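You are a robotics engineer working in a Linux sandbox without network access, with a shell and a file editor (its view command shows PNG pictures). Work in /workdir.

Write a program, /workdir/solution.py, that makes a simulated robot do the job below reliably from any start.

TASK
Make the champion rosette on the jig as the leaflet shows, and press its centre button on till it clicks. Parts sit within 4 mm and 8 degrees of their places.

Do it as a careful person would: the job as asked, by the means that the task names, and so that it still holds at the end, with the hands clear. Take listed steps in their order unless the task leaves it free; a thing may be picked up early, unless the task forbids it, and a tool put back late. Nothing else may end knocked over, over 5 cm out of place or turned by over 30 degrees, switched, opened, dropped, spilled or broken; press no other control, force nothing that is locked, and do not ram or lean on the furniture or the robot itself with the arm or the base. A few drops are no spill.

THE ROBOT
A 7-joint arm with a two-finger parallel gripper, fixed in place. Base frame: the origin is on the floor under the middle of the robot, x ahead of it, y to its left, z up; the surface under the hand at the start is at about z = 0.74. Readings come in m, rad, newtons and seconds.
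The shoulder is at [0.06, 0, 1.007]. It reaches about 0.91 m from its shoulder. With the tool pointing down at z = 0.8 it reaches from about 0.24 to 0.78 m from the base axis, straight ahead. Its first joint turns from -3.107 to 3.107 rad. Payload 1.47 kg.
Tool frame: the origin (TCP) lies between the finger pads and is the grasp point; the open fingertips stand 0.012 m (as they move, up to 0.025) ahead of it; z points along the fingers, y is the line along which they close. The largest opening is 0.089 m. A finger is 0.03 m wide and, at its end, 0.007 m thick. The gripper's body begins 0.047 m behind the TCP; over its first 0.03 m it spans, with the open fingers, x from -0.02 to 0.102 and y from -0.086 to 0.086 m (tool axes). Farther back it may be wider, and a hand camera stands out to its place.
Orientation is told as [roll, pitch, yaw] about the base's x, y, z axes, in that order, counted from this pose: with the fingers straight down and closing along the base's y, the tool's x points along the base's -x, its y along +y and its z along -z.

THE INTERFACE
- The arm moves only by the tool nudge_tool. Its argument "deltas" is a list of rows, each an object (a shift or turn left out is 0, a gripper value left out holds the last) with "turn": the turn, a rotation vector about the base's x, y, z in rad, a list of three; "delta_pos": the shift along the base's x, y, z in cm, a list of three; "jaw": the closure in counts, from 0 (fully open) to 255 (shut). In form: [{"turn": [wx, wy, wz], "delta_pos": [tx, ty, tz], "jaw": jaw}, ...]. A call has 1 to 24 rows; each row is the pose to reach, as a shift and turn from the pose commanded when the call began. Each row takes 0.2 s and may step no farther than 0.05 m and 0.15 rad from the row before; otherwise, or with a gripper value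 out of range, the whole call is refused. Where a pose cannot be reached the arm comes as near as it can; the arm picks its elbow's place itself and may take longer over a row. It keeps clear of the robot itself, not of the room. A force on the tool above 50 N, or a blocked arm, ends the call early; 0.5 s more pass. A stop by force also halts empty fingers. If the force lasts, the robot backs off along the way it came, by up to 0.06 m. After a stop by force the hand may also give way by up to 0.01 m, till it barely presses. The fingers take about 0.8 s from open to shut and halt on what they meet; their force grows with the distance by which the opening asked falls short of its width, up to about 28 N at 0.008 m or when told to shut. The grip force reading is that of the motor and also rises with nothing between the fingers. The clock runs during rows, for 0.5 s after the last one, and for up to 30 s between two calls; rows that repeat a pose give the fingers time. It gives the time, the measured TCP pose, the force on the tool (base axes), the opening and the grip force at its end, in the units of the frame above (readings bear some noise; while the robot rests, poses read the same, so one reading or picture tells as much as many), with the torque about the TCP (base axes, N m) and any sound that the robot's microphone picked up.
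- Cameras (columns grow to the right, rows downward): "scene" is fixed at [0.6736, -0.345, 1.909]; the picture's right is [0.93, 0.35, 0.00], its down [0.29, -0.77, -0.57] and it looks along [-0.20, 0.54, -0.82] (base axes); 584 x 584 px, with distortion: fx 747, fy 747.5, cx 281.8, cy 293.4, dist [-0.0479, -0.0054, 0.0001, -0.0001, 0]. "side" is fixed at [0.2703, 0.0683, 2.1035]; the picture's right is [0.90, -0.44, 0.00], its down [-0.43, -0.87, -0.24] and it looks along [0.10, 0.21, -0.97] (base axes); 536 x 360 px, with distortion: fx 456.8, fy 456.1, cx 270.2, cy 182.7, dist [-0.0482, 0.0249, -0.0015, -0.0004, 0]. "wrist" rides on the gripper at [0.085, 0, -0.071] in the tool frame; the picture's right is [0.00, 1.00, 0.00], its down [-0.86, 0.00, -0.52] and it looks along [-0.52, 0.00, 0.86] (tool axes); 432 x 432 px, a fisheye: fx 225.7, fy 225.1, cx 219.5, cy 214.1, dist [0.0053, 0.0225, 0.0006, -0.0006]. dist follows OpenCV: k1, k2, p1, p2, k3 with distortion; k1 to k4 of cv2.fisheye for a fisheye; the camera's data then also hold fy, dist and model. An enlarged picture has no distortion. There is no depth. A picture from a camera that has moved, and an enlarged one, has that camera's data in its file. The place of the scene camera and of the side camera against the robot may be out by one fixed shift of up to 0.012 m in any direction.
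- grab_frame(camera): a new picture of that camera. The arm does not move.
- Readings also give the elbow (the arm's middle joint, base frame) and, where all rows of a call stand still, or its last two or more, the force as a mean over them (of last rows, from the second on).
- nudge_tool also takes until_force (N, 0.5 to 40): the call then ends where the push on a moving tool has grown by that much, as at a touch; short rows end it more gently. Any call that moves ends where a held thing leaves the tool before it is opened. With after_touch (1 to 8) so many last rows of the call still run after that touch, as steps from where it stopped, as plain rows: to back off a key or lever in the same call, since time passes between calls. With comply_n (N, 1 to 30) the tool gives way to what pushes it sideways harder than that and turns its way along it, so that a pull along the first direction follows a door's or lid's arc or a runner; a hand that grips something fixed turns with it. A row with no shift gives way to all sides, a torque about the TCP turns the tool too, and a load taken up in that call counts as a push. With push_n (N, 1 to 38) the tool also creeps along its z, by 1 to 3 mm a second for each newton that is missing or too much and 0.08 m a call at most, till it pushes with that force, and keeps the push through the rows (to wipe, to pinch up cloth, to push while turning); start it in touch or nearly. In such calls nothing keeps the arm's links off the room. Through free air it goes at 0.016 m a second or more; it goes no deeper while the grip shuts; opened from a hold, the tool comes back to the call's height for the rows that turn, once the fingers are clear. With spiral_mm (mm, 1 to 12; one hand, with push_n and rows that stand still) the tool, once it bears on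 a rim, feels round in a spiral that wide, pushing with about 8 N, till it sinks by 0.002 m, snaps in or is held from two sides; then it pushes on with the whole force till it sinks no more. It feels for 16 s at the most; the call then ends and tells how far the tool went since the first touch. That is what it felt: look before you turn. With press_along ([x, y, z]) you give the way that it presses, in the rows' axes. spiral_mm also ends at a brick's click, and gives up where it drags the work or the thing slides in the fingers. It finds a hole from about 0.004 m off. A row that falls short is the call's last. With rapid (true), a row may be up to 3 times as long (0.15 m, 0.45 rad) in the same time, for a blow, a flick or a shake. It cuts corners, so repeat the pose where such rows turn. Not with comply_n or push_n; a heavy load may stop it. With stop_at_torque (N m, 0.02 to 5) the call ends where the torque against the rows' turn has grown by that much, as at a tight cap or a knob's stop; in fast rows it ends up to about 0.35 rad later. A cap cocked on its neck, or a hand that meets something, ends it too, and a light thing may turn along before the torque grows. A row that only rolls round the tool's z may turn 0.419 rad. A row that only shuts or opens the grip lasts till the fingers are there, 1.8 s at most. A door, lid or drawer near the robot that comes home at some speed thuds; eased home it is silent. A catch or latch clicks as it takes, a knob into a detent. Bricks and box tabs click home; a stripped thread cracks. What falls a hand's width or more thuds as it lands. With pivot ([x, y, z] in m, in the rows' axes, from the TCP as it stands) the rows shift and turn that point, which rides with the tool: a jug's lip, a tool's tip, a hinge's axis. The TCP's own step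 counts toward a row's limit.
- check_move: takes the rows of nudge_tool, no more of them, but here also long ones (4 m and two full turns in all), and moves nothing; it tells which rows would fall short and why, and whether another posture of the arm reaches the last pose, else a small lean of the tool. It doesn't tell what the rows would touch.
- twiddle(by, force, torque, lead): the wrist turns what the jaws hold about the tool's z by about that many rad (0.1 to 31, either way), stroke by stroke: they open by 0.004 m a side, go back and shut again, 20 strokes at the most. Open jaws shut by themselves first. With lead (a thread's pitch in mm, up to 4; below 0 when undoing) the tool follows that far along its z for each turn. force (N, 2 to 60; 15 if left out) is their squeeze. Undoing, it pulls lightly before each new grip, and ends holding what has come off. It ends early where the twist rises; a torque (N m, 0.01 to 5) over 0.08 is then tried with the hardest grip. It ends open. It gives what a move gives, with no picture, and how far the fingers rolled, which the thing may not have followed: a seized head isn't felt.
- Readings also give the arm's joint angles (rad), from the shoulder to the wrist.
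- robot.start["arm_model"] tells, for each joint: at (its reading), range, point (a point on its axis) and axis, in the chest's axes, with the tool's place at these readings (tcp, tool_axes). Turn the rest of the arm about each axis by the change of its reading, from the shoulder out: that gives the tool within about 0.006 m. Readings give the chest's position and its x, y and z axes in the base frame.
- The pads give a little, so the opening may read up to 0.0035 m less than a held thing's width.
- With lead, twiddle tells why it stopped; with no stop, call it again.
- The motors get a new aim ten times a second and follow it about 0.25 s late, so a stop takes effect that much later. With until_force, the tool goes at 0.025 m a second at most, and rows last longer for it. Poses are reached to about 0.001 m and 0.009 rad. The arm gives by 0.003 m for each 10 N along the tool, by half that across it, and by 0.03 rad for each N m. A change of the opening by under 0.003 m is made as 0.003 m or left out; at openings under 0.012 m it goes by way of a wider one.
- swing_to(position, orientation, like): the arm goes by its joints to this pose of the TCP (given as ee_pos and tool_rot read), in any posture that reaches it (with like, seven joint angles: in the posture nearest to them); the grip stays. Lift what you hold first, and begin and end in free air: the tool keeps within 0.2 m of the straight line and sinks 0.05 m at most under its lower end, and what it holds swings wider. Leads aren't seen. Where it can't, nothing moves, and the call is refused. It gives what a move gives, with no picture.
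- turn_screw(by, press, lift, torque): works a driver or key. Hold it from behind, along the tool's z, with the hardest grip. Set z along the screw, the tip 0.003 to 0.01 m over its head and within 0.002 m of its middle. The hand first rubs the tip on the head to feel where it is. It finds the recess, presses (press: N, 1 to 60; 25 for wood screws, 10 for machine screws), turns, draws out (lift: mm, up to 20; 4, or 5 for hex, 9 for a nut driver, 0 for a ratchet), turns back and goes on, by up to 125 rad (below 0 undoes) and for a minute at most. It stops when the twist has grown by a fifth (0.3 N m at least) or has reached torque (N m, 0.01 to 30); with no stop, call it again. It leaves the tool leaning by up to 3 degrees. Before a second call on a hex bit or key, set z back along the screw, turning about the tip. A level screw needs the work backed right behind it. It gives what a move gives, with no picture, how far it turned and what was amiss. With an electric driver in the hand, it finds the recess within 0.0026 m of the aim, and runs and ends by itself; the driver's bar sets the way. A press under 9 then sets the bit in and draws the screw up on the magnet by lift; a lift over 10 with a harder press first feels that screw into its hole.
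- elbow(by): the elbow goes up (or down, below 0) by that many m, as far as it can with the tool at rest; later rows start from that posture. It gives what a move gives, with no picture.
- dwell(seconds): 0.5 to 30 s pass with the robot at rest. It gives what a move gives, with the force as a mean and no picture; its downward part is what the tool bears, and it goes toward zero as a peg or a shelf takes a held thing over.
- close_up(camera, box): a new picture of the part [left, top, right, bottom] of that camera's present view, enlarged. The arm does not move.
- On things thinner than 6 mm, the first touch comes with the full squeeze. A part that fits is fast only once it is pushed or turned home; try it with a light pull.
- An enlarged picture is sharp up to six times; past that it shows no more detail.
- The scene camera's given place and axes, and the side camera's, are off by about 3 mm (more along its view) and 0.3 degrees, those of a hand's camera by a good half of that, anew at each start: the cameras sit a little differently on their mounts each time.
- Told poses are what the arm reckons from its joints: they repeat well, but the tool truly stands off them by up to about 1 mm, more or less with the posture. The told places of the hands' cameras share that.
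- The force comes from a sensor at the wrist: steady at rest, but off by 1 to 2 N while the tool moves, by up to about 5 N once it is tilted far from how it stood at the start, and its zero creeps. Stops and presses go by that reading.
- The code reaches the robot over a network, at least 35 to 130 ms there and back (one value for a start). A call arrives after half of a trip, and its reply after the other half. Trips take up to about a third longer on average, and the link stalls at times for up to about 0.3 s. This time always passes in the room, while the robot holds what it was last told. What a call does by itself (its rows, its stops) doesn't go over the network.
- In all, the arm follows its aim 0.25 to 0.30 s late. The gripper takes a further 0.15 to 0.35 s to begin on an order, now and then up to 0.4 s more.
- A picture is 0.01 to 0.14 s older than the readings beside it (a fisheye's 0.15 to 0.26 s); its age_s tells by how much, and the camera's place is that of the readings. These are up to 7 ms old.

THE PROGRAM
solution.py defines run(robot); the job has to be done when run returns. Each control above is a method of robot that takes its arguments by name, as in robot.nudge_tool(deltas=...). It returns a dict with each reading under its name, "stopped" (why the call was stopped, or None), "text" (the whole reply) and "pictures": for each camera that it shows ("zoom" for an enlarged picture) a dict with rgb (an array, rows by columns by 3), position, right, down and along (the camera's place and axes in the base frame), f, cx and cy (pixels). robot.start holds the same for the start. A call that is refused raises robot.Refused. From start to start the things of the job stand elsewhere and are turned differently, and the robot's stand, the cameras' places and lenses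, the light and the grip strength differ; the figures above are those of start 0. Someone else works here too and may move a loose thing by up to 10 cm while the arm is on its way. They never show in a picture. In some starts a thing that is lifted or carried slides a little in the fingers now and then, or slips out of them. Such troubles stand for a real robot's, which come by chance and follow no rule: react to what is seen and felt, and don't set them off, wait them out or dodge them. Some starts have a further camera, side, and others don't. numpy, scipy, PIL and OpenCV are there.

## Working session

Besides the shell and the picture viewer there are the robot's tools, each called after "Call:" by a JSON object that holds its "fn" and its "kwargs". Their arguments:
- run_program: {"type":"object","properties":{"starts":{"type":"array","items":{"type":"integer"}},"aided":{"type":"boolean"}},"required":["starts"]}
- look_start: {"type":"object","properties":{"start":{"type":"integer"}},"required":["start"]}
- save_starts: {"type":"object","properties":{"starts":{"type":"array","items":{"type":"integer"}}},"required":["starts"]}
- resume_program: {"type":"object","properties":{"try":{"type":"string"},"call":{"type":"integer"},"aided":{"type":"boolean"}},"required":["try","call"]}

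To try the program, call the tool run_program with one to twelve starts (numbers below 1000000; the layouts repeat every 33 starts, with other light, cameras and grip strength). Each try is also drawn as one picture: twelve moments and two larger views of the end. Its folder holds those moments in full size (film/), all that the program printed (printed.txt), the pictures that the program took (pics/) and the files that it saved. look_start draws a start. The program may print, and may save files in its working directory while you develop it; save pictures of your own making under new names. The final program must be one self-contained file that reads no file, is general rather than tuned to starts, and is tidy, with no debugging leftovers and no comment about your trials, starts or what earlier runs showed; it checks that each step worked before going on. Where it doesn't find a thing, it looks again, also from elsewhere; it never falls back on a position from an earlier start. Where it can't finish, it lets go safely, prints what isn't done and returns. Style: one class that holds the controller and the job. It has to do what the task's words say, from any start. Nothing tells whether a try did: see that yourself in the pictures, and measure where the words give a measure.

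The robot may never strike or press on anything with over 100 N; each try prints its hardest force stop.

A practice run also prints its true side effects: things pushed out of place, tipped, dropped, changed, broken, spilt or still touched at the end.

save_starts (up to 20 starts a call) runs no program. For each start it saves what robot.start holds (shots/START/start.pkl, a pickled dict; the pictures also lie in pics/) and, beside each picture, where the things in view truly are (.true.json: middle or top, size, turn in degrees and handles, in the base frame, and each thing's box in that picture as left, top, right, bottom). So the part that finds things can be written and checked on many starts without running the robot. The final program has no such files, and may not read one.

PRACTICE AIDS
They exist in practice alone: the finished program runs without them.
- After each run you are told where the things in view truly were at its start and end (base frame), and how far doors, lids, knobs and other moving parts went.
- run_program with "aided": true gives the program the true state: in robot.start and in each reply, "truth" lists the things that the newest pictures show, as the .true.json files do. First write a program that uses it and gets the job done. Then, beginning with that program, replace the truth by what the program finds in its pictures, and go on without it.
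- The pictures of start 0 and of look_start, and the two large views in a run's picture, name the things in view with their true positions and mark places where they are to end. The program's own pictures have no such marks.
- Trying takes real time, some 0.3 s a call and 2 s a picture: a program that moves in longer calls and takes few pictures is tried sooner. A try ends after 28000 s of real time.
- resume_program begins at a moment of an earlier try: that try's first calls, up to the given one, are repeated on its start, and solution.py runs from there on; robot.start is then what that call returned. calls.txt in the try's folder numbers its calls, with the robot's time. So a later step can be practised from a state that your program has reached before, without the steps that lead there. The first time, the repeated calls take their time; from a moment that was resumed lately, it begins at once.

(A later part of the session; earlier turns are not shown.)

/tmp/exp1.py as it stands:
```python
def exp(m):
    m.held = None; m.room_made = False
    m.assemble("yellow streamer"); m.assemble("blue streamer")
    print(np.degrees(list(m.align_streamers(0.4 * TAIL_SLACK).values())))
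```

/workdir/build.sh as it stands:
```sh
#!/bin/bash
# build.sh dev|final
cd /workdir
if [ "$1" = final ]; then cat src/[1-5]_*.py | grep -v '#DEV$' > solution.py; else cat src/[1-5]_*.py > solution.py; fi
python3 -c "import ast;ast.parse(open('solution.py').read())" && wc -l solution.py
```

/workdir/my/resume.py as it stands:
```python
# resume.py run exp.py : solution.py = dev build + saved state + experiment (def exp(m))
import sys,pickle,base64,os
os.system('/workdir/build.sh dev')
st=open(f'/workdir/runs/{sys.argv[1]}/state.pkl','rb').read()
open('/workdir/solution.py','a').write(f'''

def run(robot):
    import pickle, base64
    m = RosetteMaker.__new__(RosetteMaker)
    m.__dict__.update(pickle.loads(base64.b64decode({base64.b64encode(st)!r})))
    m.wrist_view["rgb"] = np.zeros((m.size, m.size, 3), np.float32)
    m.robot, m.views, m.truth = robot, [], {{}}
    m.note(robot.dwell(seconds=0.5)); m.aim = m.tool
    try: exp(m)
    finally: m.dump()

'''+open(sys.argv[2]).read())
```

```bash
cd /workdir && cat src/3_*.py src/4_*.py
```

```text
    # ------------------------------------------------------------------ fine measuring

    @staticmethod
    def shade(colours, tint):
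        """A value that is high on the given tint and low on what lies beside it."""
        r, g, b = np.moveaxis(colours, -1, 0)
        return dict(red=r - g, yellow=g - b, blue=b - r, white=colours.min(-1), ink=-g, line=g)[tint]

    def round_edge(self, radius, z, tint, inward=False, **more):
        normals = self.circle(72)
        return dict(points=radius * normals + z * UP, normals=-normals if inward else normals,
                    tint=tint, **more)

    def edges_of(self, name, seated=False, held=False):
        """A part's edges. wall is the height of a side of the same tint; rough is in mm."""
        part = PARTS[name]
        kind, top, tint, radius = part["kind"], part["top"], part["tint"], part["radius"]
        if kind == "disc":
            wall = np.nan if seated else 0.001
            return [self.round_edge(radius - 0.0002, top - 0.001, tint, wall=wall)]
        if kind == "cup":
            return [self.round_edge(radius, top, tint)]
        if kind == "button":
            return [self.round_edge(BUTTON_RING_RADIUS, top, "line")]
        if kind == "frill":
            hub = part["width"] / 2
            edges = [self.round_edge(hub - 0.0001, top - 0.0004, "white", wall=np.nan),
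                     self.round_edge(radius - 0.0001, FRILL_THICKNESS / 2, tint, rough=1.0)]
            if not seated:
                edges.append(self.round_edge(hub - HUB_WALL, top, "white", inward=True))
            return edges
        end = self.outward(np.linspace(-np.pi / 2, np.pi / 2, 20))
        side = np.repeat([[0.0, 1, 0], [0, -1, 0]], 36, 0)
        along = np.tile(np.linspace(-0.15, -0.005, 36), 2)[:, None] * [1, 0, 0]
        normals = np.vstack([end, side])
        points = radius * normals + np.vstack([0 * end, along]) + top * UP
        edges = [dict(points=points, normals=normals, tint=tint, wall=top)]
        if not seated:
            # Brass doesn't stand out against yellow: there only the eyelet's hole shows.
            hole = tint == "yellow"
            edges.append(self.round_edge(HOLE_RADIUS if hole else EYELET_RADIUS, top, "yellow", hole))
        narrowing = min((self.gap + PAD_GIVE) / part["width"], 1) if held else 1
        return [dict(edge, points=edge["points"] * [1, narrowing, 1]) for edge in edges]

    def in_sight(self, view, points):
        """Which points lie in the wrist camera's picture, with no part of the hand before them."""
        pixels = self.project(view, points)
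        inside = ((pixels > 3) & (pixels < np.array(view["rgb"].shape[1::-1]) - 4)).all(-1)
        share = np.linspace(0, 1, 60)[:, None, None]
        ray = points + share * (view["camera"][:3, 3] - points)
        x, y, z = np.moveaxis(self.apply(np.linalg.inv(view["tool"]), ray), -1, 0)
        above_tip = np.interp(view["gap"], *TIP_LEAD) + 0.001 - z
        behind_pad = np.abs(y) - view["gap"] / 2 + 0.001
        finger = ((np.abs(x) < FINGER_HALF_WIDTH + 0.002) & (above_tip > 0) & (behind_pad > 0)
                  & (behind_pad < 0.01 + 0.5 * above_tip))
        body = (np.abs(x) < 0.04) & (z < -0.045)
        return inside & ~(finger | body).any(0)

    def edge_response(self, view, pose, edge, offsets, blur):
        """How strongly the edge shows at each offset along its normals, where it is in sight."""
        points, normals = edge["points"].copy(), edge["normals"]
        to_camera = self.apply(np.linalg.inv(pose), view["camera"][:3, 3]) - points
        points[(to_camera * normals).sum(1) > 0, 2] -= edge.get("wall", 0.0)
        shown = np.isfinite(points[:, 2])
        shown[shown] = self.in_sight(view, self.apply(pose, points[shown]))
        points, normals = points[shown], normals[shown]
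        if not shown.any():
            return points, normals, np.zeros((0, len(offsets)))
        probes = self.apply(pose, points[:, None] + offsets[:, None] * normals[:, None])
        order, width = 2 if edge["tint"] == "line" else 1, blur / (offsets[1] - offsets[0])
        slope = gaussian_filter1d(self.shade(self.colours(view, probes), edge["tint"]), width,
                                  order=order, mode="nearest", truncate=6)
        return points, normals, slope * (-width) ** order

    def centre_on(self, view, pose, edges, reach):
        """The pose, slid in its own plane to where its edges show best."""
        offsets = np.arange(-1.5 * reach, 1.5 * reach, 0.0001)
        slides = self.grid((0, 0), 0, reach, 0.0003).reshape(-1, 3)
        votes = np.zeros(len(slides))
        for edge in edges:
            _, normals, response = self.edge_response(view, pose, edge, offsets, 0.0006)
            cells = np.searchsorted(offsets, normals @ slides.T).clip(0, len(offsets) - 1)
            votes += np.take_along_axis(response.clip(0, 25), cells, 1).sum(0)
        return pose @ self.pose(slides[votes.argmax()])

    def trace(self, view, pose, edges, reach):
        """Finds the edges near where the pose has them, as rays in the camera's frame."""
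        marks = []
        for index, edge in enumerate(edges):
            rough = edge.get("rough", 0.15) / 1000
            offsets = np.arange(-1, 1, 0.01) * (reach + rough + 0.001)
            points, normals, response = self.edge_response(view, pose, edge, offsets,
                                                           0.0002 + rough / 2 + reach / 20)
            response[:, np.abs(offsets) > reach + rough] = 0
            seen = self.apply(pose, points + offsets[response.argmax(1), None] * normals)
            marks.append(dict(points=points, normals=normals, clear=response.max(1) > 4,
                              rays=self.apply(np.linalg.inv(view["camera"]), seen),
                              rough=np.full(len(points), rough), edge=np.full(len(points), index)))
        return {key: np.concatenate([m[key] for m in marks]) for key in marks[0]}

    @staticmethod
    def misfit(camera, pose, marks):
        """How far each traced edge point lies off the part's edge, in units of its roughness."""
        local = np.linalg.inv(pose) @ camera
        rays = marks["rays"] @ local[:3, :3].T
        hits = local[:3, 3] + rays * ((marks["points"][:, 2] - local[2, 3]) / rays[:, 2])[:, None]
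        return ((hits - marks["points"]) * marks["normals"]).sum(1) / marks["rough"]

    def fit(self, view, guess, edges, freedom=LYING_FLAT, reach=0.008):
        """The pose that lays the edges on the picture, and the share of them that agrees."""
        start = self.centre_on(view, guess, edges, reach)
        is_round = all(np.allclose(np.cross(e["points"], e["normals"])[:, 2], 0) for e in edges)
        freedom = np.multiply(freedom, [1, 1, 1, 1, 1, not is_round])

        def moved(change):
            return start @ self.shifted(np.eye(4), *np.split(change[:6] * freedom, 2))

        def misfits(change, marks):
            # Blur and exposure make each edge look a little wider or narrower than it is.
            return self.misfit(view["camera"], moved(change), marks) - 0.5 * change[6 + marks["edge"]]

        def cost(change, marks, slack):
            off = misfits(change, marks)[marks["clear"]] / slack
            return np.concatenate([0.6 * slack * np.sign(off) * np.sqrt(np.log1p(off ** 2)), change])

        change = np.zeros(6 + len(edges))
        for span, slack in ((0.004, 6), (0.002, 3), (0.001, 1.5), (0.0006, 1)):
            marks = self.trace(view, moved(change), edges, min(span, reach))
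            if marks["clear"].sum() < 15:
                return guess, 0.0
            change = least_squares(cost, change, args=(marks, slack), max_nfev=30).x
        return moved(change), np.mean(marks["clear"] & (np.abs(misfits(change, marks)) < 2.5))

    def upright(self, view, pose):
        """The button's pose turned so that x is up for its horse, and how well the horse matches."""
        shape = np.zeros((300, 300), np.float32)
        cv2.fillPoly(shape, [np.int32(np.round(np.array(HORSE_MM) * 10 + 150))], 1)
        points = np.linspace(0.002, 0.014, 25)[:, None, None] * self.circle(360)
        cells = np.float32(points * 1e4)
        horse = cv2.remap(shape, 150 - cells[..., 1], 150 + cells[..., 0], cv2.INTER_LINEAR)
        face = self.apply(pose, points + PARTS["centre button"]["top"] * UP)
        dark = -self.shade(self.colours(view, face), "white")
        horse, dark = [(a - a.mean()) / (a.std() + 1e-6) for a in (horse, dark)]
        match = np.array([np.mean(np.roll(horse, turn, 1) * dark) for turn in range(360)])
        return pose @ self.pose((0, 0, 0), np.radians(match.argmax())), match.max()

    # ------------------------------------------------------------------ cameras

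    def corrected(self, camera, picture):
        view = self.view_of(picture)
        view["rgb"] = view["rgb"] * self.gain[camera]
        view["camera"] = self.shifted(view["camera"], self.camera_shift[camera])
        if camera == "wrist":
            view.update(camera=view["camera"] @ self.mount_error, gap=self.gap,
                        tool=view["camera"] @ np.linalg.inv(self.mount))
        self.views.append(dict(view, rgb=picture["rgb"], gain=self.gain[camera], t=self.reply.get("t")))  #DEV
        return view

    def look(self, camera):
        return self.corrected(camera, self.robot.grab_frame(camera=camera)["pictures"][camera])

    def close_up(self, points):
        """An enlarged wrist picture that takes in the points."""
        pixels = self.project(dict(self.wrist_view, camera=self.tool @ self.mount), points)
        size = self.wrist_view["rgb"].shape[0]
        pixels = pixels.clip(0.07 * size, 0.93 * size)
        half = max(np.ptp(pixels, axis=0).max() / 2, size / 12)
        middle = np.clip((pixels.min(0) + pixels.max(0)) / 2, half, size - half)
        box = [int(round(edge)) for edge in (*(middle - half), *(middle + half))]
        reply = self.robot.close_up(camera="wrist", box=box)
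        self.truth.update({t["name"]: {k: t[k] for k in ("centre", "yaw", "tilt", "foot_top_z") if k in t} for t in reply.get("truth") or []})  #DEV
        return self.corrected("wrist", reply["pictures"]["zoom"])

    def close_up_of(self, name, pose, margin):
        part = PARTS[name]
        points = (part["radius"] + margin) * self.circle(16) + part["top"] * UP
        if part["kind"] == "streamer":
            points = np.vstack([points, points - [0.1, 0, 0]])
        return self.close_up(self.apply(pose, points))

    # ------------------------------------------------------------------ moving

    def note(self, reply):
        """Takes over the readings of a reply."""
        self.reply = reply
        self.tool = self.pose(reply["ee_pos"])
        self.tool[:3, :3] = Rotation.from_euler("xyz", reply["tool_rot"]).as_matrix() @ TOOL_DOWN
        self.gap = reply["finger_gap"]
        if "yellow frill" in self.placed:
            self.clicked |= any(sound in str(reply.get("heard")) for sound in ("snap", "click"))
        extra = {k: v for k, v in reply.items() if not k.startswith("stopped ") and v is not None and k not in ('text', 't', 'ee_pos', 'tool_rot', 'wrist_force', 'moment', 'finger_gap', 'grasp_force', 'joint angles', 'elbow', "joints allow a turn about the tool's z of", 'chest position', 'chest axes', 'truth', 'pictures', 'mean force', 'arm_model') and "changed by as much" not in str(v)}  #DEV
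        if extra: self.log("EXTRA", extra)  #DEV

    def hand(self, position, heading, lean=0.0):
        """A tool pose with the camera toward heading and the fingers leaning out that way."""
        out = self.pose(position, heading)
        out[:3, :3] = out[:3, :3] @ Rotation.from_euler("xy", [np.pi, -lean]).as_matrix()
        return out

    @staticmethod
    def bearing(pose):
        return np.arctan2(pose[1, 3] - SHOULDER[1], pose[0, 3] - SHOULDER[0])

    def wrist_turn(self, tool):
        return self.wrap(self.heading(tool) - self.bearing(tool))

    @staticmethod
    def reach_to_spare(tool):
        flange = tool[:3, 3] - HAND_LENGTH * tool[:3, 2] - SHOULDER
        along = flange @ tool[:3, 2]
        return ARM_REACH - np.hypot(along, np.sqrt(flange @ flange - along ** 2) - WRIST_OFFSET)

    def leaflet_clearance(self, tool, balls=HAND_BALLS):
        """The least distance between the leaflet's wedge and balls that ride with the tool."""
        x, y, z = self.apply(np.linalg.inv(self.leaflet) @ tool, balls[:, :3]).T
        ridge = LEAFLET_SIZE[1] * np.array([np.sin(LEAFLET_LEAN), np.cos(LEAFLET_LEAN)])
        back = np.arctan2(LEAFLET_DEPTH - ridge[0], ridge[1])
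        off = np.max([z * np.sin(LEAFLET_LEAN) - x * np.cos(LEAFLET_LEAN), z - ridge[1],
                      z * np.sin(back) + (x - LEAFLET_DEPTH) * np.cos(back), 0 * z], 0)
        return np.min(np.hypot(off, np.maximum(np.abs(y) - LEAFLET_SIZE[0] / 2, 0)) - balls[:, 3])

    def off_jig(self, points):
        """How far points lie outside the jig's footprint; below zero inside it."""
        local = self.apply(np.linalg.inv(self.jig), points)[..., :2]
        return (np.abs(local - JIG_MIDDLE) - JIG_HALF).max(-1)

    def follow(self, poses, gap=None, **options):
        """Runs through the poses, one a row. False if the robot stopped before the last."""
        for first in range(0, len(poses), 24):
            rows = [dict(delta_pos=(100 * (pose[:3, 3] - self.aim[:3, 3])).tolist(),
                         turn=self.turn_between(self.aim, pose).tolist())
                    for pose in poses[first:first + 24]]
            if gap is not None:
                rows[0]["jaw"] = int(round(255 * (1 - np.clip(gap / FULL_GAP, 0, 1))))
            self.note(self.robot.nudge_tool(deltas=rows, **options))
            self.aim = poses[first:first + 24][-1]
            short = np.linalg.norm((self.tool - self.aim)[:3, 3])
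            if self.reply["stopped"] or short > 0.002 or "push_n" in options:
                self.aim = self.tool
            if self.reply["stopped"] or short > 0.006:
                return False
        return True

    @staticmethod
    def turn_between(start, end):
        return Rotation.from_matrix(end[:3, :3] @ start[:3, :3].T).as_rotvec()

    def move(self, goal, step=0.02, rest=1, **options):
        """Goes straight to the goal, in rows of at most step, and rests there for some rows."""
        shift, turn = (goal - self.aim)[:3, 3], self.turn_between(self.aim, goal)
        count = int(max(np.linalg.norm(shift) / step, np.linalg.norm(turn) / 0.12)) + 1
        poses = [self.shifted(self.aim, shift * k / count, turn * k / count)
                 for k in range(1, count + 1)]
        return self.follow(poses + [goal] * rest, **options)

    def set_gap(self, gap):
        self.follow([self.aim] * 3, gap)

    def arc(self, start, goal, tuck):
        """Poses from start to goal round the shoulder, drawn in by tuck on the way."""
        ends = np.array([[np.linalg.norm(p[:2, 3] - SHOULDER[:2]), self.bearing(p), p[2, 3],
                          self.wrist_turn(p)] for p in (start, goal)])
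        leans = [self.shifted(p, -p[:3, 3], -self.heading(p) * UP) for p in (start, goal)]
        lean_change = self.turn_between(*leans)

        def at(share):
            radius, bearing, z, turn = ends[0] + share * (ends[1] - ends[0])
            radius -= min(tuck * np.sin(np.pi * share), max(radius - 0.33, 0))
            place = SHOULDER * [1, 1, 0] + radius * self.outward(bearing) + z * UP
            return self.pose(place, bearing + turn) @ self.shifted(leans[0], 0, share * lean_change)

        for count in range(2, 200, 2):
            poses = [at(share) for share in np.linspace(0, 1, count + 1)]
            if all(np.linalg.norm((b - a)[:3, 3]) < 0.035
                   and np.linalg.norm(self.turn_between(a, b)) < 0.14
                   for a, b in zip(poses, poses[1:])):
                break
        return poses[1:]

    def travel(self, goal, gap=None, balls=HAND_BALLS):
        """Goes to a goal above the work, within reach and clear of the leaflet."""
        def room(pose):
            return min(self.leaflet_clearance(pose, balls), self.reach_to_spare(pose) + 0.03, 0.025)

        wanted = min(room(self.aim), room(goal)) - 0.003
        ways = []
        for tuck in (0.0, 0.04, 0.08, 0.14, 0.22, 0.35):
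            way = self.arc(self.aim, goal, tuck)
            ways.append((min(map(room, way)), way))
            if ways[-1][0] >= wanted:
                break
        least, way = max(ways, key=lambda option: option[0])
        if tuck: self.log("tuck", tuck, least, wanted)  #DEV
        if least < min(wanted, 0.0):
            raise RuntimeError("there is no free way past the leaflet")
        if not self.follow(way + [goal], gap):
            raise RuntimeError(self.reply["stopped"] or "the arm fell short")

    def rise_to(self, z, step=0.02):
        """Goes straight up to z. A stop, as when a load comes off the fingers, doesn't end it."""
        for _ in range(3):
            if self.aim[2, 3] < z - 0.002:
                self.move(self.shifted(self.aim, (z - self.aim[2, 3]) * UP), step)

    def swing(self, goal):
        """Goes to the goal by the joints, into a posture with the elbow up. True if it did."""
        angles = Rotation.from_matrix(goal[:3, :3] @ TOOL_DOWN).as_euler("xyz")
        like = [float(self.bearing(goal)), 0.0, 0.0, 2.0, 0.0, 1.2, float(-self.wrist_turn(goal))]
        try:
            self.note(self.robot.swing_to(position=goal[:3, 3].tolist(),
                                          orientation=angles.tolist(), like=like))
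        except self.robot.Refused:
            self.log("swing refused")  #DEV
            return self.follow(self.arc(self.aim, goal, 0.0) + [goal])
        self.aim = self.tool if self.reply["stopped"] else goal
        self.log("swing", np.array(self.reply["joint angles"]))  #DEV
        return not self.reply["stopped"]
```

```bash
cd /workdir && sed -n 1,340p src/5_job.py
```

```text
    # ------------------------------------------------------------------ the workplace

    def go_to_lookout(self, bearing):
        """Goes well above the work, to where the wrist camera sees the table that way."""
        place = SHOULDER * [1, 1, 0] + 0.48 * self.outward(bearing) + (TABLE_Z + 0.3) * UP
        goal = self.hand(place, bearing, 0.65)
        if self.leaflet is not None:
            self.travel(goal, FULL_GAP)
        elif not self.swing(goal):
            raise RuntimeError("the arm was stopped on its way to a lookout")

    def views_around(self, bearing):
        """Yields sets of pictures: first as the arm stands, then from one lookout after another."""
        yield {camera: self.look(camera) for camera in self.fixed_cameras}
        for turn in (0.0, -0.5, 0.5, 1.0, -1.0):
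            self.go_to_lookout(bearing + turn)
            yield {camera: self.look(camera) for camera in self.fixed_cameras + ["wrist"]}

    @staticmethod
    def best(matches):
        return max(matches, key=lambda match: match[0])

    def survey(self):
        """Finds the jig and the leaflet, and how far the fixed cameras are out."""
        for views in self.views_around(self.bearing(self.tool)):
            jigs = {camera: self.spot_jig(view) for camera, view in views.items()}
            score, jig = self.best(jigs.values())
            self.log("jig", score)  #DEV
            if score < LEAST_MATCH:
                continue
            self.go_to_lookout(self.bearing(jig))
            views["wrist"] = self.look("wrist")
            score, self.jig = self.spot_jig(views["wrist"], jig[:3, 3], 0.3)
            self.log("jig wrist", score, self.six(jig, self.jig))  #DEV
            if score < LEAST_MATCH:
                continue
            for camera in self.fixed_cameras:
                shift = (self.jig - jigs[camera][1])[:3, 3]
                if np.linalg.norm(shift) < 0.04:
                    self.camera_shift[camera] += shift
                    views[camera]["camera"][:3, 3] += shift
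            score, leaflet = self.best(map(self.spot_leaflet, views.values()))
            for f in map(self.spot_leaflet, views.values()): self.log("leaflet", f[0], self.six(leaflet, f[1]))  #DEV
            if score > 0.5:
                self.leaflet = leaflet
                return
        raise RuntimeError("the jig and its leaflet were not found")

    def feel_jig(self):
        """The height of the jig's top, by a light touch of the fingertips."""
        lead = np.interp(0.015, *TIP_LEAD)
        above = self.hand(self.apply(self.jig, (-0.065, 0, lead + 0.012)), self.bearing(self.jig))
        self.travel(self.shifted(above, 0.03 * UP), gap=0.015)
        self.move(above)
        missed = self.move(self.shifted(above, -0.024 * UP), step=0.0015, rest=0, until_force=3)
        z = self.tool[2, 3] - lead
        self.move(self.shifted(above, 0.02 * UP))
        if missed:
            raise RuntimeError("the jig's top was not felt")
        return z

    def calibrate(self):
        """Sees the printed ring from several sides; solves for it and for the camera's mount."""
        self.jig[2, 3] = self.feel_jig()
        self.table_z = self.jig[2, 3] - JIG_HEIGHT
        ring = [self.round_edge(RING_OUTER_RADIUS, 0.0, "ink")]
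        sights, tools, cameras = [], [], []
        for turn, lean, back, height in RING_VIEWS:
            heading = self.bearing(self.jig) + turn
            place = self.jig[:3, 3] - back * self.outward(heading) + height * UP
            self.travel(self.hand(place, heading, lean), gap=FULL_GAP)
            view = self.close_up(self.apply(self.jig, (RING_RADIUS + 0.012) * self.circle(16)))
            tools.append(self.tool)
            cameras.append(view["camera"])
            seen, share = self.fit(view, self.jig, ring, (0.01, 0.01, 0.005, 0.005, 0.005, 0), 0.01)
            if share > 0.7:
                sights.append((view["camera"], self.trace(view, seen, ring, 0.0004)))
        if len(sights) < len(RING_VIEWS) - 2:
            raise RuntimeError("the jig's ring was not seen clearly")
        offsets = np.linalg.lstsq(np.vstack([np.hstack([t[:3, :3], np.eye(3)]) for t in tools]),
                                  np.concatenate([(c - t)[:3, 3] for t, c in zip(tools, cameras)]),
                                  rcond=None)[0]
        self.mount[:3, 3], self.camera_shift["wrist"] = offsets[:3], -offsets[3:]
        self.mount[:3, :3] = Rotation.from_matrix(
            [t[:3, :3].T @ c[:3, :3] for t, c in zip(tools, cameras)]).mean().as_matrix()

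        def unpack(q):
            return (self.shifted(np.eye(4), 0.003 * q[:3], 0.004 * q[3:6]),
                    self.shifted(self.jig, (0.02 * q[6], 0.02 * q[7], 0)))

        def cost(q):
            error, jig = unpack(q)
            return np.concatenate([q] + [
                0.15 * self.misfit(self.shifted(camera, -offsets[3:]) @ error, jig, marks)
                for camera, marks in sights])

        solution = least_squares(cost, np.zeros(8))
        self.mount_error, self.jig = unpack(solution.x)
        self.log("calib", len(sights), offsets * 1e3, self.six(np.eye(4), self.mount_error), "rms", np.std(solution.fun[8:]), "jig", self.jig[:3, 3] * 1e3)  #DEV
        points, normals = self.fan_lines()
        view = self.close_up(self.apply(self.jig, np.vstack([1.08 * points, 0.04 * self.circle(8)])))
        seen, share = self.fit(view, self.jig, ring + [dict(points=points, normals=normals,
                                                            tint="line", rough=0.3)], reach=0.002)
        self.log("fan", share, self.six(self.jig, seen), np.degrees(self.heading(seen)))  #DEV
        if share > 0.75:
            self.jig = self.pose(self.jig[:3, 3], self.heading(seen))

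    # ------------------------------------------------------------------ planning grips

    def grip_pose(self, name, pose, heading, lean):
        """The tool's pose for taking a part, with heading and lean counted in the part's frame."""
        part = PARTS[name]
        inset = 0.012 * min(lean / 0.35, 1)
        along = -STREAMER_MIDDLE if part["kind"] == "streamer" else 0.0
        tips = (along, 0, part["tips"] + (FINGER_HALF_WIDTH - inset) * np.sin(lean))
        back_to_tcp = self.pose((inset, 0, -np.interp(part["width"], *TIP_LEAD)))
        return pose @ self.hand(tips, heading, lean) @ back_to_tcp

    def fingertips(self, tool, gap):
        return self.apply(tool, [(x * FINGER_HALF_WIDTH, y * (gap / 2 + FINGER_THICKNESS),
                                  np.interp(gap, *TIP_LEAD)) for x in (-1, 0, 1) for y in (-1, 1)])

    def strain(self, tool, gap):
        """How awkward it is to work at this tool pose; infinite where it can't be done."""
        raised = self.shifted(tool, LOOK_HEIGHT * UP)
        room = min(self.leaflet_clearance(tool), self.leaflet_clearance(raised))
        tips = self.fingertips(tool, gap)
        in_jig = (self.off_jig(tips) < 0.003) & (tips[:, 2] < self.jig[2, 3] - 0.004)
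        if (min(self.reach_to_spare(tool), self.reach_to_spare(raised)) < 0 or room < 0.006
                or abs(self.wrist_turn(tool)) > WRIST_TURN_LIMIT or in_jig.any()):
            return np.inf
        return 0.2 * self.wrist_turn(tool) ** 2 + 60 * max(0.035 - room, 0)

    def due_turn(self, name):
        """A part's turn on the jig. A streamer keeps its angle to the one that lies under it."""
        under = STEPS[STEPS.index(name) - 1]
        if "turn" not in PARTS[under]:
            return PARTS[name]["turn"]
        lying = self.heading(np.linalg.inv(self.jig) @ self.placed[under])
        return lying + PARTS[name]["turn"] - PARTS[under]["turn"]

    def goal_of(self, name, hold, spot=None):
        """The easiest way to set a part, held thus, in its place or else on a spot of the jig.

        Returns the strain and the part's pose.
        """
        part = PARTS[name]
        grip = np.linalg.inv(hold)
        turns = np.radians(np.arange(-120, 121, 30)) - self.heading(grip)
        if spot is None:
            spot, turns = (0, 0, part["seat"]), [self.due_turn(name)] if "turn" in part else turns
        goals = [self.jig @ self.pose(spot, turn) for turn in turns]
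        strains = [self.strain(self.shifted(goal, max(-part["tips"], 0) * UP) @ grip, part["width"])
                   for goal in goals]
        return min(strains), goals[np.argmin(strains)]

    def plan_grip(self, name, pose, least_lean=0.0):
        """The tool's pose that takes a part most easily and lets it be set in its place."""
        part = PARTS[name]
        headings = [0.0] if part["kind"] == "streamer" else (
            np.radians(np.arange(-150, 151, 10)) + self.bearing(pose) - self.heading(pose))
        least, best = np.inf, None
        for lean in np.arange(least_lean, 1.1, 0.07):
            if 6 * lean > least:
                break
            for heading in headings:
                grip = self.grip_pose(name, pose, heading, lean)
                cost = 6 * lean + self.strain(grip, part["width"] + SPARE_GAP)
                if cost < least:
                    cost += min(self.goal_of(name, np.linalg.inv(grip) @ pose)[0], 4)
                if cost < least:
                    least, best = cost, grip
        if best is None:
            raise RuntimeError(f"the {name} lies where the hand can't take it")
        return best

    # ------------------------------------------------------------------ finding parts

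    @staticmethod
    def levels_of(name):
        return STREAMER_LEVELS if PARTS[name]["kind"] == "streamer" else LEVELS

    def simplest_fit(self, view, guess, edges, held):
        """The share and pose of a fit that leaves the guess's height and tilt only if it must."""
        least_rise, least_tilted_share = (0.0013, 0.92) if held else (0.002, 0.8)
        pose, share = self.fit(view, guess, edges)
        risen, risen_share = self.fit(view, pose, edges, ANY_HEIGHT,
                                      0.001 if share > GOOD_SHARE else 0.004)
        self.log("  fit", share, self.six(guess, pose), risen_share, self.six(pose, risen)[:3])  #DEV
        if abs((risen - pose)[2, 3]) > least_rise and risen_share > min(share + 0.08, GOOD_SHARE):
            pose, share = risen, risen_share
        if share < GOOD_SHARE:
            tilted, tilted_share = self.fit(view, pose, edges, ANY_WAY, 0.004)
            self.log("  tilted", tilted_share, self.six(pose, tilted))  #DEV
            if tilted_share > max(share + 0.14, least_tilted_share):
                pose, share = tilted, tilted_share - 0.1
        return share, pose

    def measure(self, name, guess, levels=()):
        """A part's pose from a close-up, or None. It may lie at guess's height or at the levels."""
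        part, held = PARTS[name], name == self.held
        view = self.close_up_of(name, guess, 0.01 if held else 0.015)
        self.views[-1].update(name=name, guess=guess, held=held, truth=self.truth.get(name))  #DEV
        self.log("  measure", name, "held" * held, self.truth.get(name, ""))  #DEV
        sight = (view["camera"] - guess)[:3, 3]
        share, pose = 0.0, guess
        for rise in [0.0] + [self.table_z + level - guess[2, 3] for level in levels]:
            start = self.shifted(guess, sight * rise / sight[2])
            seated = not held and np.linalg.norm((start - self.jig)[:2, 3]) < PLACE_SLACK
            found = self.simplest_fit(view, start, self.edges_of(name, seated, held), held)
            if found[0] > share + 0.08:
                share, pose = found
            if share > GOOD_SHARE:
                break
        if part["kind"] == "button":
            pose, match = self.upright(view, pose)
            share = min(share, match)
        elif part["kind"] == "disc":
            # The empty recess has the disc's outline, but the colour of wood.
            face = self.apply(pose, [0.7 * part["radius"] * self.circle(36)])
            share = min(share, 1.3 - self.tints(self.colours(view, face))["coloured"].mean())
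        return pose if share > LEAST_SHARE else None

    def spot_below(self, name, near):
        """The best match for a part in the wrist camera's picture, as (score, pose)."""
        view, matches = self.look("wrist"), []
        for level in self.levels_of(name):
            matches.append(self.spot_part(view, name, near[:3, 3], 0.15, level))
            if matches[-1][0] > 2 * LEAST_MATCH:
                break
        self.log(" near", name, np.array([m[0] for m in matches]), (self.best(matches)[1] - near)[:3, 3] * 1e3)  #DEV
        return self.best(matches)

    def inspect(self, name, guess):
        """Goes over a place where a part may lie and measures it; None if it isn't near."""
        for _ in range(3):
            above = self.plan_grip(name, self.shifted(guess, 0.025 * UP))
            self.travel(self.shifted(above, (LOOK_HEIGHT - 0.025) * UP),
                        max(PARTS[name]["width"] + SPARE_GAP, 0.04))
            score, seen = self.spot_below(name, guess)
            if score < LEAST_MATCH / 2:
                break
            if np.linalg.norm((seen - guess)[:2, 3]) < 0.03:
                return self.measure(name, seen, self.levels_of(name))
            guess = seen
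        return None

    def sightings(self, name, last_seen):
        """Yields matches for a part: under the hand first, then from one lookout after another."""
        if last_seen is not None:
            yield self.spot_below(name, last_seen)
        for views in self.views_around(self.bearing(self.jig)):
            yield self.best(self.spot_part(view, name, self.jig[:3, 3], 0.7, self.levels_of(name)[0])
                            for view in views.values())

    def locate(self, name, last_seen):
        """Finds a part, first where it was last seen, and measures it from just above."""
        pose = None if last_seen is None else self.measure(name, last_seen)
        if pose is not None:
            return pose
        for score, guess in self.sightings(name, last_seen):
            self.log(name, "spotted", score, guess[:3, 3] * 1e3)  #DEV
            try:
                pose = self.inspect(name, guess) if score > LEAST_MATCH else None
            except RuntimeError as setback:
                print(f"Looking again: {setback}.")
            if pose is not None:
                return pose
        raise RuntimeError(f"the {name} was not found lying right side up and within reach")

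    def seated(self, name, pose):
        x, y, z = self.apply(np.linalg.inv(self.jig), pose[:3, 3])
        self.log(" PLACE", name, self.six(self.jig @ self.pose((0, 0, PARTS[name]["seat"]), PARTS[name].get("turn", 0)), pose))  #DEV
        return max(np.hypot(x, y), abs(z - PARTS[name]["seat"])) < PLACE_SLACK

    def in_place(self, name, pose):
        part = PARTS[name]
        local = np.linalg.inv(self.jig) @ pose
        askew = abs(self.wrap(self.heading(local) - self.due_turn(name))) if "turn" in part else 0.0
        level = part["kind"] == "streamer" or local[2, 2] > np.cos(ANGLE_SLACK)
        return self.seated(name, pose) and level and askew < ANGLE_SLACK

    # ------------------------------------------------------------------ handling parts

    def gripping(self):
        return self.reply["grasp_force"] > 1.0 and "left the tool" not in str(self.reply.get("stopped"))

    def carried(self):
        return self.tool @ self.hold

    def tool_for(self, pose, z):
        """The tool's pose that brings the held part to the pose, but at the height z."""
        return self.shifted(pose, (z - pose[2, 3]) * UP) @ np.linalg.inv(self.hold)

    def check_hold(self):
        """Sees anew how the part sits in the fingers."""
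        pose = self.measure(self.held, self.carried())
        if pose is not None:
            self.hold = np.linalg.inv(self.tool) @ pose
        if not self.gripping():
            raise RuntimeError(f"the {self.held} is not in the fingers")

    def reach_down(self, grip, gap=None):
        """Comes down to a grip from above. Returns how far short a touch stopped it."""
        self.rise_to(grip[2, 3] + LOOK_HEIGHT - 0.02)
        self.travel(self.shifted(grip, LOOK_HEIGHT * UP), gap)
        if self.move(self.shifted(grip, 0.011 * UP), step=0.005, rest=0, until_force=4):
            self.move(grip, step=0.001, until_force=2)
        return (self.tool - grip)[2, 3]

    def middle_of(self, streamer):
        return self.apply(streamer, (-STREAMER_MIDDLE, 0, 0))

    def pinch(self, name, pose, roll):
        """Catches a streamer that lies on something between the corners of the fingertips.

        The hand rolls by roll about the fingertip that touches first, so that the other sinks.
        """
        part = PARTS[name]
        grip = self.plan_grip(name, pose @ self.pose((0, 0, -part["tips"])), 0.35)
        short = self.reach_down(self.shifted(grip, -0.004 * UP), PINCH_GAP)
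        if short > 0.007:
            raise RuntimeError(f"the fingers met something above the {name}")
        idle = np.array(self.reply["moment"])
        self.follow([self.aim] * 5, push_n=7)
        self.log(" flat", short * 1e3, roll, (self.reply["moment"] - idle) @ pose[:3, 0])  #DEV
        if roll:
            side = np.sign((self.reply["moment"] - idle) @ pose[:3, 0])
            tip = pose @ self.pose((-STREAMER_MIDDLE, side * part["radius"], 0))
            rolled = self.shifted(tip, 0, side * roll * pose[:3, 0])
            self.move(rolled @ np.linalg.inv(tip) @ self.aim, step=0.001, rest=3, push_n=5)
        self.follow([self.aim] * 8, part["width"] - part["squeeze"] - 0.001)

    def take(self, name, pose):
        """Grips a part and sees that it is held."""
        part = PARTS[name]
        streamer = part["kind"] == "streamer"
        middle = self.middle_of(pose)
        ground = self.jig[2, 3] if self.off_jig(middle) < PINCH_ROOM else self.table_z
        flat = streamer and middle[2] < ground + 0.006
```

```bash
cd /workdir && sed -n 341,700p src/5_job.py
```

```text
        if not flat and self.reach_down(self.plan_grip(name, pose), part["width"] + SPARE_GAP) < 0.005:
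            self.set_gap(part["width"] - part["squeeze"])
        elif streamer:
            self.pinch(name, pose, 0.0 if flat else 0.2)
        else:
            raise RuntimeError(f"the fingers met something above the {name}")
        self.log(" take gap", self.gap * 1e3, self.reply["grasp_force"], self.reply["wrist_force"], "lean", np.degrees(np.arccos(-self.tool[2, 2])), "turn", np.degrees(self.wrist_turn(self.tool)))  #DEV
        self.held, self.hold, self.source = name, np.linalg.inv(self.tool) @ pose, pose
        self.check_hold()

    def carry_over(self, pose):
        """Lifts the held part clear of the post and brings it over the pose."""
        part = PARTS[self.held]
        height = max(self.jig[2, 3] + CARRY_HEIGHT + max(-part["tips"], 0), pose[2, 3] + 0.01)
        self.rise_to(self.aim[2, 3] + height - self.carried()[2, 3], step=0.01)
        if not self.gripping():
            raise RuntimeError(f"the {self.held} did not come up with the hand")
        rim = self.apply(self.hold, part["radius"] * self.circle(8))
        self.travel(self.tool_for(pose, height),
                    balls=np.vstack([HAND_BALLS, np.column_stack([rim, np.full(8, 0.005)])]))

    def tap(self, pose, depth):
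        """Lets the held part down lightly from just over the pose. True if it sank by depth."""
        self.move(self.tool_for(pose, pose[2, 3] + 0.003), step=0.003, until_force=3)
        # The arm lands on whole millimetres; a slight tilt of the hand makes up the rest.
        off = np.clip((pose - self.carried())[:3, 3], -0.0006, 0.0006)
        tilt = np.cross(UP, off) / min((self.carried() - self.tool)[2, 3], -0.025)
        trimmed = self.shifted(self.tool_for(pose, pose[2, 3]), 0, tilt) @ self.hold
        self.move(self.tool_for(trimmed, pose[2, 3] + 0.002), rest=0)
        self.move(self.tool_for(trimmed, pose[2, 3] - depth), step=0.001, until_force=2)
        self.log("  tap", self.held, self.six(self.pose(pose[:3, 3], self.heading(self.tool)), self.carried())[:3], self.reply["wrist_force"], bool(self.reply["stopped"]), np.degrees(tilt))  #DEV
        return self.carried()[2, 3] < pose[2, 3] - 0.6 * depth

    def start_on(self, pose):
        """Starts the held part on what lies under the pose, feeling round for the way."""
        part = PARTS[self.held]
        entry = self.jig[2, 3] + part["entry"]
        depth = min(0.005, part["entry"] - part["seat"] - 0.0005)
        pose = self.shifted(pose, (entry - pose[2, 3]) * UP)
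        self.check_hold()
        self.move(self.tool_for(pose, entry + 0.004), step=0.003, until_force=3)
        for offset in FEEL_ROUND:
            self.check_hold()
            aside = self.apply(self.pose((0, 0, 0), self.heading(self.aim)), offset)
            if self.tap(self.shifted(pose, aside), depth):
                # A part that met a rim may have given way in the fingers instead.
                self.check_hold()
                if self.carried()[2, 3] < entry - 0.0015:
                    self.log("  STARTED", self.held, FEEL_ROUND.index(offset))  #DEV
                    return
            self.move(self.shifted(self.aim, (entry + 0.003 - self.carried()[2, 3]) * UP), rest=0)
        raise RuntimeError(f"the {self.held} would not go on")

    def lower_to(self, pose):
        """Lowers the held part till it, or a fingertip, is down."""
        tips = self.fingertips(self.tool_for(pose, pose[2, 3]), self.gap)[:, 2].min()
        z = pose[2, 3] + max(pose[2, 3] + 0.001 - tips, -0.0005)
        for _ in range(3):
            if self.carried()[2, 3] > z + 0.0025:
                self.move(self.tool_for(pose, z), step=0.0015, until_force=3)
        self.log("  lowered", self.six(pose, self.carried()), self.reply["wrist_force"], bool(self.reply["stopped"]))  #DEV

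    def put_on(self):
        """Sets the held part in its place; if it is held awkwardly, down on the jig instead."""
        strain, goal = self.goal_of(self.held, self.hold)
        if np.isfinite(strain):
            below = [self.jig, *self.placed.values()][-1]
            start = self.shifted(goal, (below - goal)[:3, 3] * [1, 1, 0])
            self.carry_over(start)
            self.start_on(start)
        else:
            strain, goal = self.goal_of(self.held, self.hold, FREE_SPOT)
            self.log("RELAY", strain)  #DEV
            if PARTS[self.held]["kind"] != "button" or np.isinf(strain):
                raise RuntimeError(f"the {self.held} can't be placed as it is held")
            self.carry_over(goal)
            self.check_hold()
        self.lower_to(goal)
        self.release()
        return goal

    def release(self):
        self.held = None
        self.set_gap(self.gap + 2 * SPARE_GAP)
        self.rise_to(min(self.aim[2, 3] + LOOK_HEIGHT, self.jig[2, 3] + 0.1))

    def let_go(self):
        """Lays a held part back where it was taken, then lifts the open hand clear."""
        try:
            if self.held and self.gripping():
                self.carry_over(self.source)
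                self.lower_to(self.source)
        except RuntimeError:
            if self.gripping():
                self.lower_to(self.shifted(self.carried(), (TABLE_Z - self.carried()[2, 3]) * UP))
        self.release()

    # ------------------------------------------------------------------ the job

    def hemmed_in(self, pose, stuck):
        """Whether a fallen streamer has to be given room before the fingers can take it."""
        middle = self.middle_of(pose)
        if -0.005 < self.off_jig(middle) < PINCH_ROOM:
            return stuck or middle[2] < self.jig[2, 3] - 0.002
        low = middle[2] < self.table_z + REST_HEIGHT - 0.0015
        return not self.room_made and (abs(pose[2, 1]) > 0.2 or (stuck and low))

    def make_room(self):
        """Eases the rest 3 cm away from the jig by its crossbar, which the red streamer lay over."""
        self.room_made = True
        crossbar = self.first_seen["red streamer"] @ self.pose((-STREAMER_MIDDLE, 0, -REST_HEIGHT))
        away = crossbar[:3, 1] * np.sign(crossbar[:3, 1] @ (crossbar - self.jig)[:3, 3])
        self.touch(crossbar[:3, 3] - 0.021 * away, self.heading(crossbar))
        self.move(self.shifted(self.aim, 0.002 * UP))
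        self.move(self.shifted(self.aim, 0.037 * away), step=0.003, until_force=5)
        self.log(" ROOM", self.reply["wrist_force"], self.reply["stopped"])  #DEV

    def slide_off_jig(self, pose):
        """Draws a streamer away from the jig's side under the fingertips. Returns the shift."""
        middle = self.middle_of(pose)
        away = self.jig[:3, 1] * np.sign(self.jig[:3, 1] @ (middle - self.jig[:3, 3]))
        shift = (PINCH_ROOM + 0.008 - self.off_jig(middle)) * away
        self.touch(middle + 0.006 * away, self.heading(pose))
        self.follow([self.aim] * 5, push_n=4)
        self.move(self.shifted(self.aim, shift), step=0.0015, push_n=4)
        self.log(" SLID", shift * 1e3, self.reply["wrist_force"])  #DEV
        return shift

    def free(self, pose):
        """Gives a hemmed-in streamer room. Returns where it should lie then."""
        if self.room_made:
            pose = self.shifted(pose, self.slide_off_jig(pose))
        else:
            self.make_room()
        self.rise_to(self.jig[2, 3] + 0.07)
        self.set_gap(0.05)
        return self.pose((*pose[:2, 3], self.table_z), self.heading(pose))

    def turn_over(self, pose):
        """Rights an upturned button where the frills lay: onto its rim, and from there face up."""
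        self.take("upturned button", pose)
        bearing = np.mean([self.bearing(seen) for name, seen in self.first_seen.items()
                           if PARTS[name]["kind"] == "frill"])
        place = SHOULDER * [1, 1, 0] + TURNING_DISTANCE * self.outward(bearing) + self.table_z * UP
        pose = self.pose(place, bearing - self.heading(np.linalg.inv(self.hold)))
        self.carry_over(pose)
        self.lower_to(pose)
        self.release()
        lying, standing = BUTTON["top"] / 2, BUTTON["radius"]
        for inset, before, after in ((0.0115, lying, standing), (-0.004, standing, lying)):
            to_tcp = self.pose((inset, 0, 0.004 - np.interp(BUTTON["width"], *TIP_LEAD)))
            self.reach_down(self.hand(place + before * UP, bearing, TURNING_LEAN) @ to_tcp,
                            BUTTON["width"] + 1.5 * SPARE_GAP)
            self.set_gap(BUTTON["width"] - BUTTON["squeeze"])
            self.log(" TURN grip", self.gap * 1e3, self.reply["grasp_force"], self.reply["wrist_force"], np.array(self.reply["joint angles"]))  #DEV
            turned = self.hand(place + (after - 0.001) * UP, bearing, TURNING_LEAN - np.pi / 2)
            self.reach_down(turned @ to_tcp)
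            self.log(" TURN down", (self.tool - turned @ to_tcp)[:3, 3] * 1e3, self.reply["grasp_force"], self.reply["wrist_force"], np.array(self.reply["joint angles"]))  #DEV
            self.release()
            self.close_up_of("centre button", pose, 0.03); self.log(self.truth.get("centre button"))  #DEV
        return pose

    def find(self, name, last_seen):
        """Locates a part; a button that has landed upside down is turned over for it."""
        for _ in range(3 if name == "centre button" else 0):
            try:
                return self.locate(name, last_seen)
            except RuntimeError as setback:
                print(f"Looking for the button's underside: {setback}.")
            last_seen = self.turn_over(self.locate("upturned button", None))
        return self.locate(name, last_seen)

    def check_stack(self):
        """Measures the uppermost placed part anew, in case it has been pushed."""
        for name in list(self.placed)[-1:]:
            self.travel(self.hand(self.apply(self.jig, (-0.01, 0, 0.09)), self.bearing(self.jig)), 0.05)
            pose = self.measure(name, self.placed[name])
            if pose is not None and self.seated(name, pose):
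                self.placed[name] = pose

    def assemble(self, name):
        """Brings one part to its place, beginning again wherever a step fails."""
        pose = self.first_seen[name] = self.find(name, None)
        stuck = False
        for _ in range(ATTEMPTS):
            hemmed_in = PARTS[name]["kind"] == "streamer" and self.hemmed_in(pose, stuck)
            try:
                if hemmed_in:
                    last_seen = self.free(pose)
                else:
                    self.take(name, pose)
                    last_seen = self.put_on()
            except RuntimeError as setback:
                print(f"Trying the {name} again: {setback}.")
                self.log("SETBACK", name, setback)  #DEV
                last_seen = self.carried() if self.held and not self.gripping() else pose
                self.let_go()
            before, pose = pose, self.find(name, last_seen)
            if self.in_place(name, pose) or self.clicked:
                self.placed[name] = pose
                return
            stuck = not hemmed_in and np.linalg.norm((pose - before)[:3, 3]) < 0.015
            self.check_stack()
        raise RuntimeError(f"the {name} could not be brought to its place")

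    def tail_errors(self):
        """How far each streamer is turned out of its place, seen from over the tails."""
        heading = self.heading(self.jig)
        self.travel(self.hand(self.apply(self.jig, (-0.18, 0, 0.1)), heading), FULL_GAP)
        view = self.look("wrist")
        angles = np.radians(np.arange(-48, 48, 0.1))

        def cover(tint, inner, outer):
            radii = np.linspace(inner, outer, 15)[:, None, None]
            band = self.jig[:3, 3] + 0.002 * UP - radii * self.outward(heading + angles)
            return gaussian_filter1d(self.tints(self.colours(view, band))[tint].mean(0), 50,
                                     mode="constant")

        errors = {}
        for name, part in PARTS.items():
            if part["kind"] == "streamer":
                tail = cover(part["tint"], STREAMER_TAIL - 0.015, STREAMER_TAIL + 0.015)
                beyond = cover(part["tint"], STREAMER_END + 0.002, STREAMER_END + 0.01)
                self.log(" TAIL", name, tail.max(), beyond[tail.argmax()], np.degrees(angles[tail.argmax()] - part["turn"]))  #DEV
                if tail.max() < max(0.15, 2 * beyond[tail.argmax()]):
                    raise RuntimeError(f"the {name} is not seen to hang from the post")
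                errors[name] = angles[tail.argmax()] - part["turn"]
        return errors

    def touch(self, point, heading):
        """Comes down lightly on a point with the fingers nearly shut."""
        tool = self.hand(point + TIP_LEAD[1][0] * UP, heading)
        self.travel(self.shifted(tool, (self.jig[2, 3] + 0.08 - tool[2, 3]) * UP), 0.004)
        if (self.move(self.shifted(tool, 0.006 * UP), step=0.005, until_force=3)
                and self.move(self.shifted(tool, -0.012 * UP), step=0.001, until_force=3)):
            raise RuntimeError("the fingertips felt nothing where they came down")

    def align_streamers(self, slack):
        """Turns the fan of streamers onto its outlines by the top tail. Returns the errors left."""
        errors = self.tail_errors()
        for _ in range(ATTEMPTS):
            excess = (max(errors.values()) + min(errors.values())) / 2
            if abs(excess) < slack:
                break
            streamer = self.jig @ self.pose((0, 0, 0), errors["blue streamer"])
            self.touch(self.apply(streamer, (-STREAMER_TAIL, 0, 0.002)), self.heading(streamer))
            tool = np.linalg.inv(streamer) @ self.shifted(self.aim, -0.0015 * UP)
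            turns = np.linspace(0, -0.9 * excess, int(abs(excess) / 0.015) + 3)
            self.follow([streamer @ self.pose((0, 0, 0), turn) @ tool for turn in (0, *turns)])
            self.log(" DRAG", np.degrees(excess), self.reply["wrist_force"])  #DEV
            self.rise_to(self.jig[2, 3] + 0.08)
            self.check_stack()
            errors = self.tail_errors()
        return errors

    def push(self, spot, force):
        """Pushes straight down on a spot, making up for the arm's straying under the load."""
        felt = np.array(self.reply["wrist_force"])
        stray = ARM_STRAY * (force - felt[2]) * self.outward(self.bearing(self.tool))
        aside = (spot - self.tool[:3, 3] + 0.5 * ARM_GIVE * felt) * [1, 1, 0] - stray
        self.follow([self.shifted(self.aim, aside)] * 4, push_n=force)
        self.log("  press", force, (self.tool[:3, 3] - spot) * 1e3, self.reply["wrist_force"], self.reply["stopped"], aside * 1e3)  #DEV
        return not self.reply["stopped"]

    def press_button(self):
        """Presses on the button, harder and harder, till it clicks."""
        button = self.placed["centre button"]
        face = self.apply(button, PARTS["centre button"]["top"] * UP)
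        heading = min(self.bearing(button) + np.radians(np.arange(-120, 121, 30)),
                      key=lambda h: self.strain(self.hand(face + TIP_LEAD[1][0] * UP, h), 0.0))
        self.touch(face, heading)
        spot = self.tool[:3, 3]
        for force in PRESS_FORCES:
            if not self.push(spot, force) or self.clicked:
                break
        for force in range(force - 6, 1, -6):
            if self.reply["stopped"] or not self.push(spot, force):
                break
        self.rise_to(self.jig[2, 3] + 0.1, step=0.01)
        self.set_gap(0.06)

    def faults(self):
        """Looks the finished rosette over, straightens its tails and says what is amiss."""
        found = [] if self.clicked else ["the centre button has not clicked"]
        button = self.measure("centre button", self.placed["centre button"])
        if button is None or not self.in_place("centre button", button):
            found.append("the centre button is not seen to sit true")
        return found + [f"the {name} is {np.degrees(abs(error)):.0f} degrees off its outline"
                        for name, error in self.align_streamers(0.6 * TAIL_SLACK).items()
                        if abs(error) > TAIL_SLACK]

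    def build(self):
        """Goes through the leaflet's steps and returns what is amiss at the end."""
        self.survey()
        self.calibrate()
        for name in STEPS:
            self.assemble(name)
            if name == "blue streamer" or PARTS[name]["kind"] == "frill":
                self.align_streamers(0.4 * TAIL_SLACK)
        for _ in range(3):
            if not self.clicked:
                self.press_button()
        return self.faults()

    def make(self):
        """Does the job, leaves the hand clear of it and reports."""
        try:
            faults = self.build()
        except (RuntimeError, self.robot.Refused) as problem:
            __import__("traceback").print_exc()  #DEV
            faults = [str(problem)] + [f"the {name} is not on" for name in STEPS
                                       if name not in self.placed]
            faults += [] if self.clicked else ["the centre button is not pressed home"]
        try:
            if self.leaflet is not None:
                self.let_go()
                self.go_to_lookout(self.bearing(self.jig))
        except (RuntimeError, self.robot.Refused) as problem:
            faults.append(f"the hand could not withdraw ({problem})")
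        print("Not done: " + "; ".join(faults) + "." if faults else "The rosette is finished.")


def run(robot):
    maker = RosetteMaker(robot)  #DEV
    try: return maker.make()  #DEV
    finally: maker.dump()  #DEV
    RosetteMaker(robot).make()
```

Call:
{"fn": "resume_program", "kwargs": {"try": "025_start1", "call": 122, "aided": true}}

```text
start 1: the program ran to its end; ended at 271 s after 74 calls; force stops 0; side effects: none; picture: runs/026_start1/film.png
truly, at the start (base frame, m): backing disc middle [0.382, 0.599, 0.755], turned 18.0 degrees; red streamer middle [0.282, 0.464, 0.753], turned -56.0 degrees; yellow streamer middle [0.252, 0.509, 0.753], turned -56.0 degrees; blue streamer middle [0.313, 0.418, 0.753], turned -56.0 degrees; blue frill middle [0.685, 0.253, 0.749], turned -56.0 degrees; red frill middle [0.554, 0.148, 0.748], turned -122.0 degrees; yellow frill middle [0.771, 0.051, 0.746], turned -48.0 degrees; centre button middle [0.864, 0.267, 0.747], turned -157.0 degrees; streamer rest middle [0.278, 0.461, 0.746], turned -56.0 degrees; rosette leaflet middle [0.686, 0.605, 0.873], turned -36.0 degrees
truly, at the end (base frame, m): backing disc middle [0.538, 0.396, 0.768], turned 2.0 degrees; red streamer middle [0.475, 0.365, 0.757], turned -63.0 degrees; yellow streamer middle [0.507, 0.334, 0.758], turned -26.0 degrees; blue streamer middle [0.488, 0.348, 0.759], turned -47.0 degrees; blue frill middle [0.685, 0.253, 0.749], turned -56.0 degrees; red frill middle [0.554, 0.148, 0.748], turned -122.0 degrees; yellow frill middle [0.771, 0.051, 0.746], turned -48.0 degrees; centre button middle [0.864, 0.267, 0.747], turned -157.0 degrees; streamer rest middle [0.26, 0.487, 0.746], turned -56.0 degrees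; rosette leaflet middle [0.686, 0.605, 0.873], turned -36.0 degrees
[ 2.  -1.5 -1.2]
```

```bash
cd /workdir && grep -v "  fit\|  tilted\|  measure" runs/026_start1/log.txt | cut -c1-220 | head -70; python3 my/resume.py 025_start7 /tmp/exp1.py
```

```text
[163.8] yellow streamer spotted 0.901 [438.67 494.79 751.8 ]
[168.6]  near yellow streamer [0.84] [-9.2   1.04  0.  ]
[182.1]  ROOM [0.2, -0.4, 1.1] None
[185.5]  PLACE yellow streamer [ 43.7  140.41 -17.61   0.01  -0.02  -8.34]
[188.7]  PLACE red streamer [-1.74  0.27 -0.13  0.   -0.    1.58]
[200.9]  SLID [-5.83  5.86  0.  ] [0.4, -1.1, 4.8]
[202.0] EXTRA {'stopped': 'stopped in row 3: the held thing left the tool; the commanded pose is now the measured one'}
[205.2]  PLACE yellow streamer [ 46.33 145.77 -17.54  -0.     0.    -8.48]
[207.4]  PLACE red streamer [-1.6  -0.49 -0.17  0.01 -0.01  1.54]
[215.9]  flat 3.911 0.0 0.058
[218.7]  take gap 24.4 3.7 [0.0, -0.6, 4.8] lean 20.397 turn 2.844
[230.4]   tap yellow streamer [ 0.07  0.53 -4.78] [0.3, -0.7, -0.3] False [ 0.29  0.36 -0.  ]
[230.4]   STARTED yellow streamer 0
[235.2]   lowered [-0.53  0.53 13.64  0.    0.16 -0.09] [0.0, -0.5, 0.1] True
[238.3]  PLACE yellow streamer [-0.85  0.68 -0.03 -0.   -0.01 -1.14]
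[238.3] blue streamer spotted 0.731 [359.84 481.35 751.8 ]
[243.4]  near blue streamer [0.81] [-7.58  1.31  0.  ]
[252.1]  take gap 25.2 2.8 [-0.3, -0.2, 0.6] lean 0.115 turn -28.832
[262.9]   tap blue streamer [ 0.14 -0.16 -4.87] [0.7, 0.1, 1.4] False [ 1.36  0.01 -0.  ]
[262.9]   STARTED blue streamer 0
[265.9]   lowered [ 0.25  0.3   6.44  0.29  0.01 -0.21] [-0.3, -0.1, 0.5] False
[269.3]  PLACE blue streamer [ 0.37 -0.88 -0.03 -0.   -0.01 -1.68]
[271.0]  TAIL red streamer 0.688 0.0 2.0
[271.0]  TAIL yellow streamer 0.823 0.0 -1.5
[271.0]  TAIL blue streamer 0.627 0.0 -1.2
1381 solution.py
```

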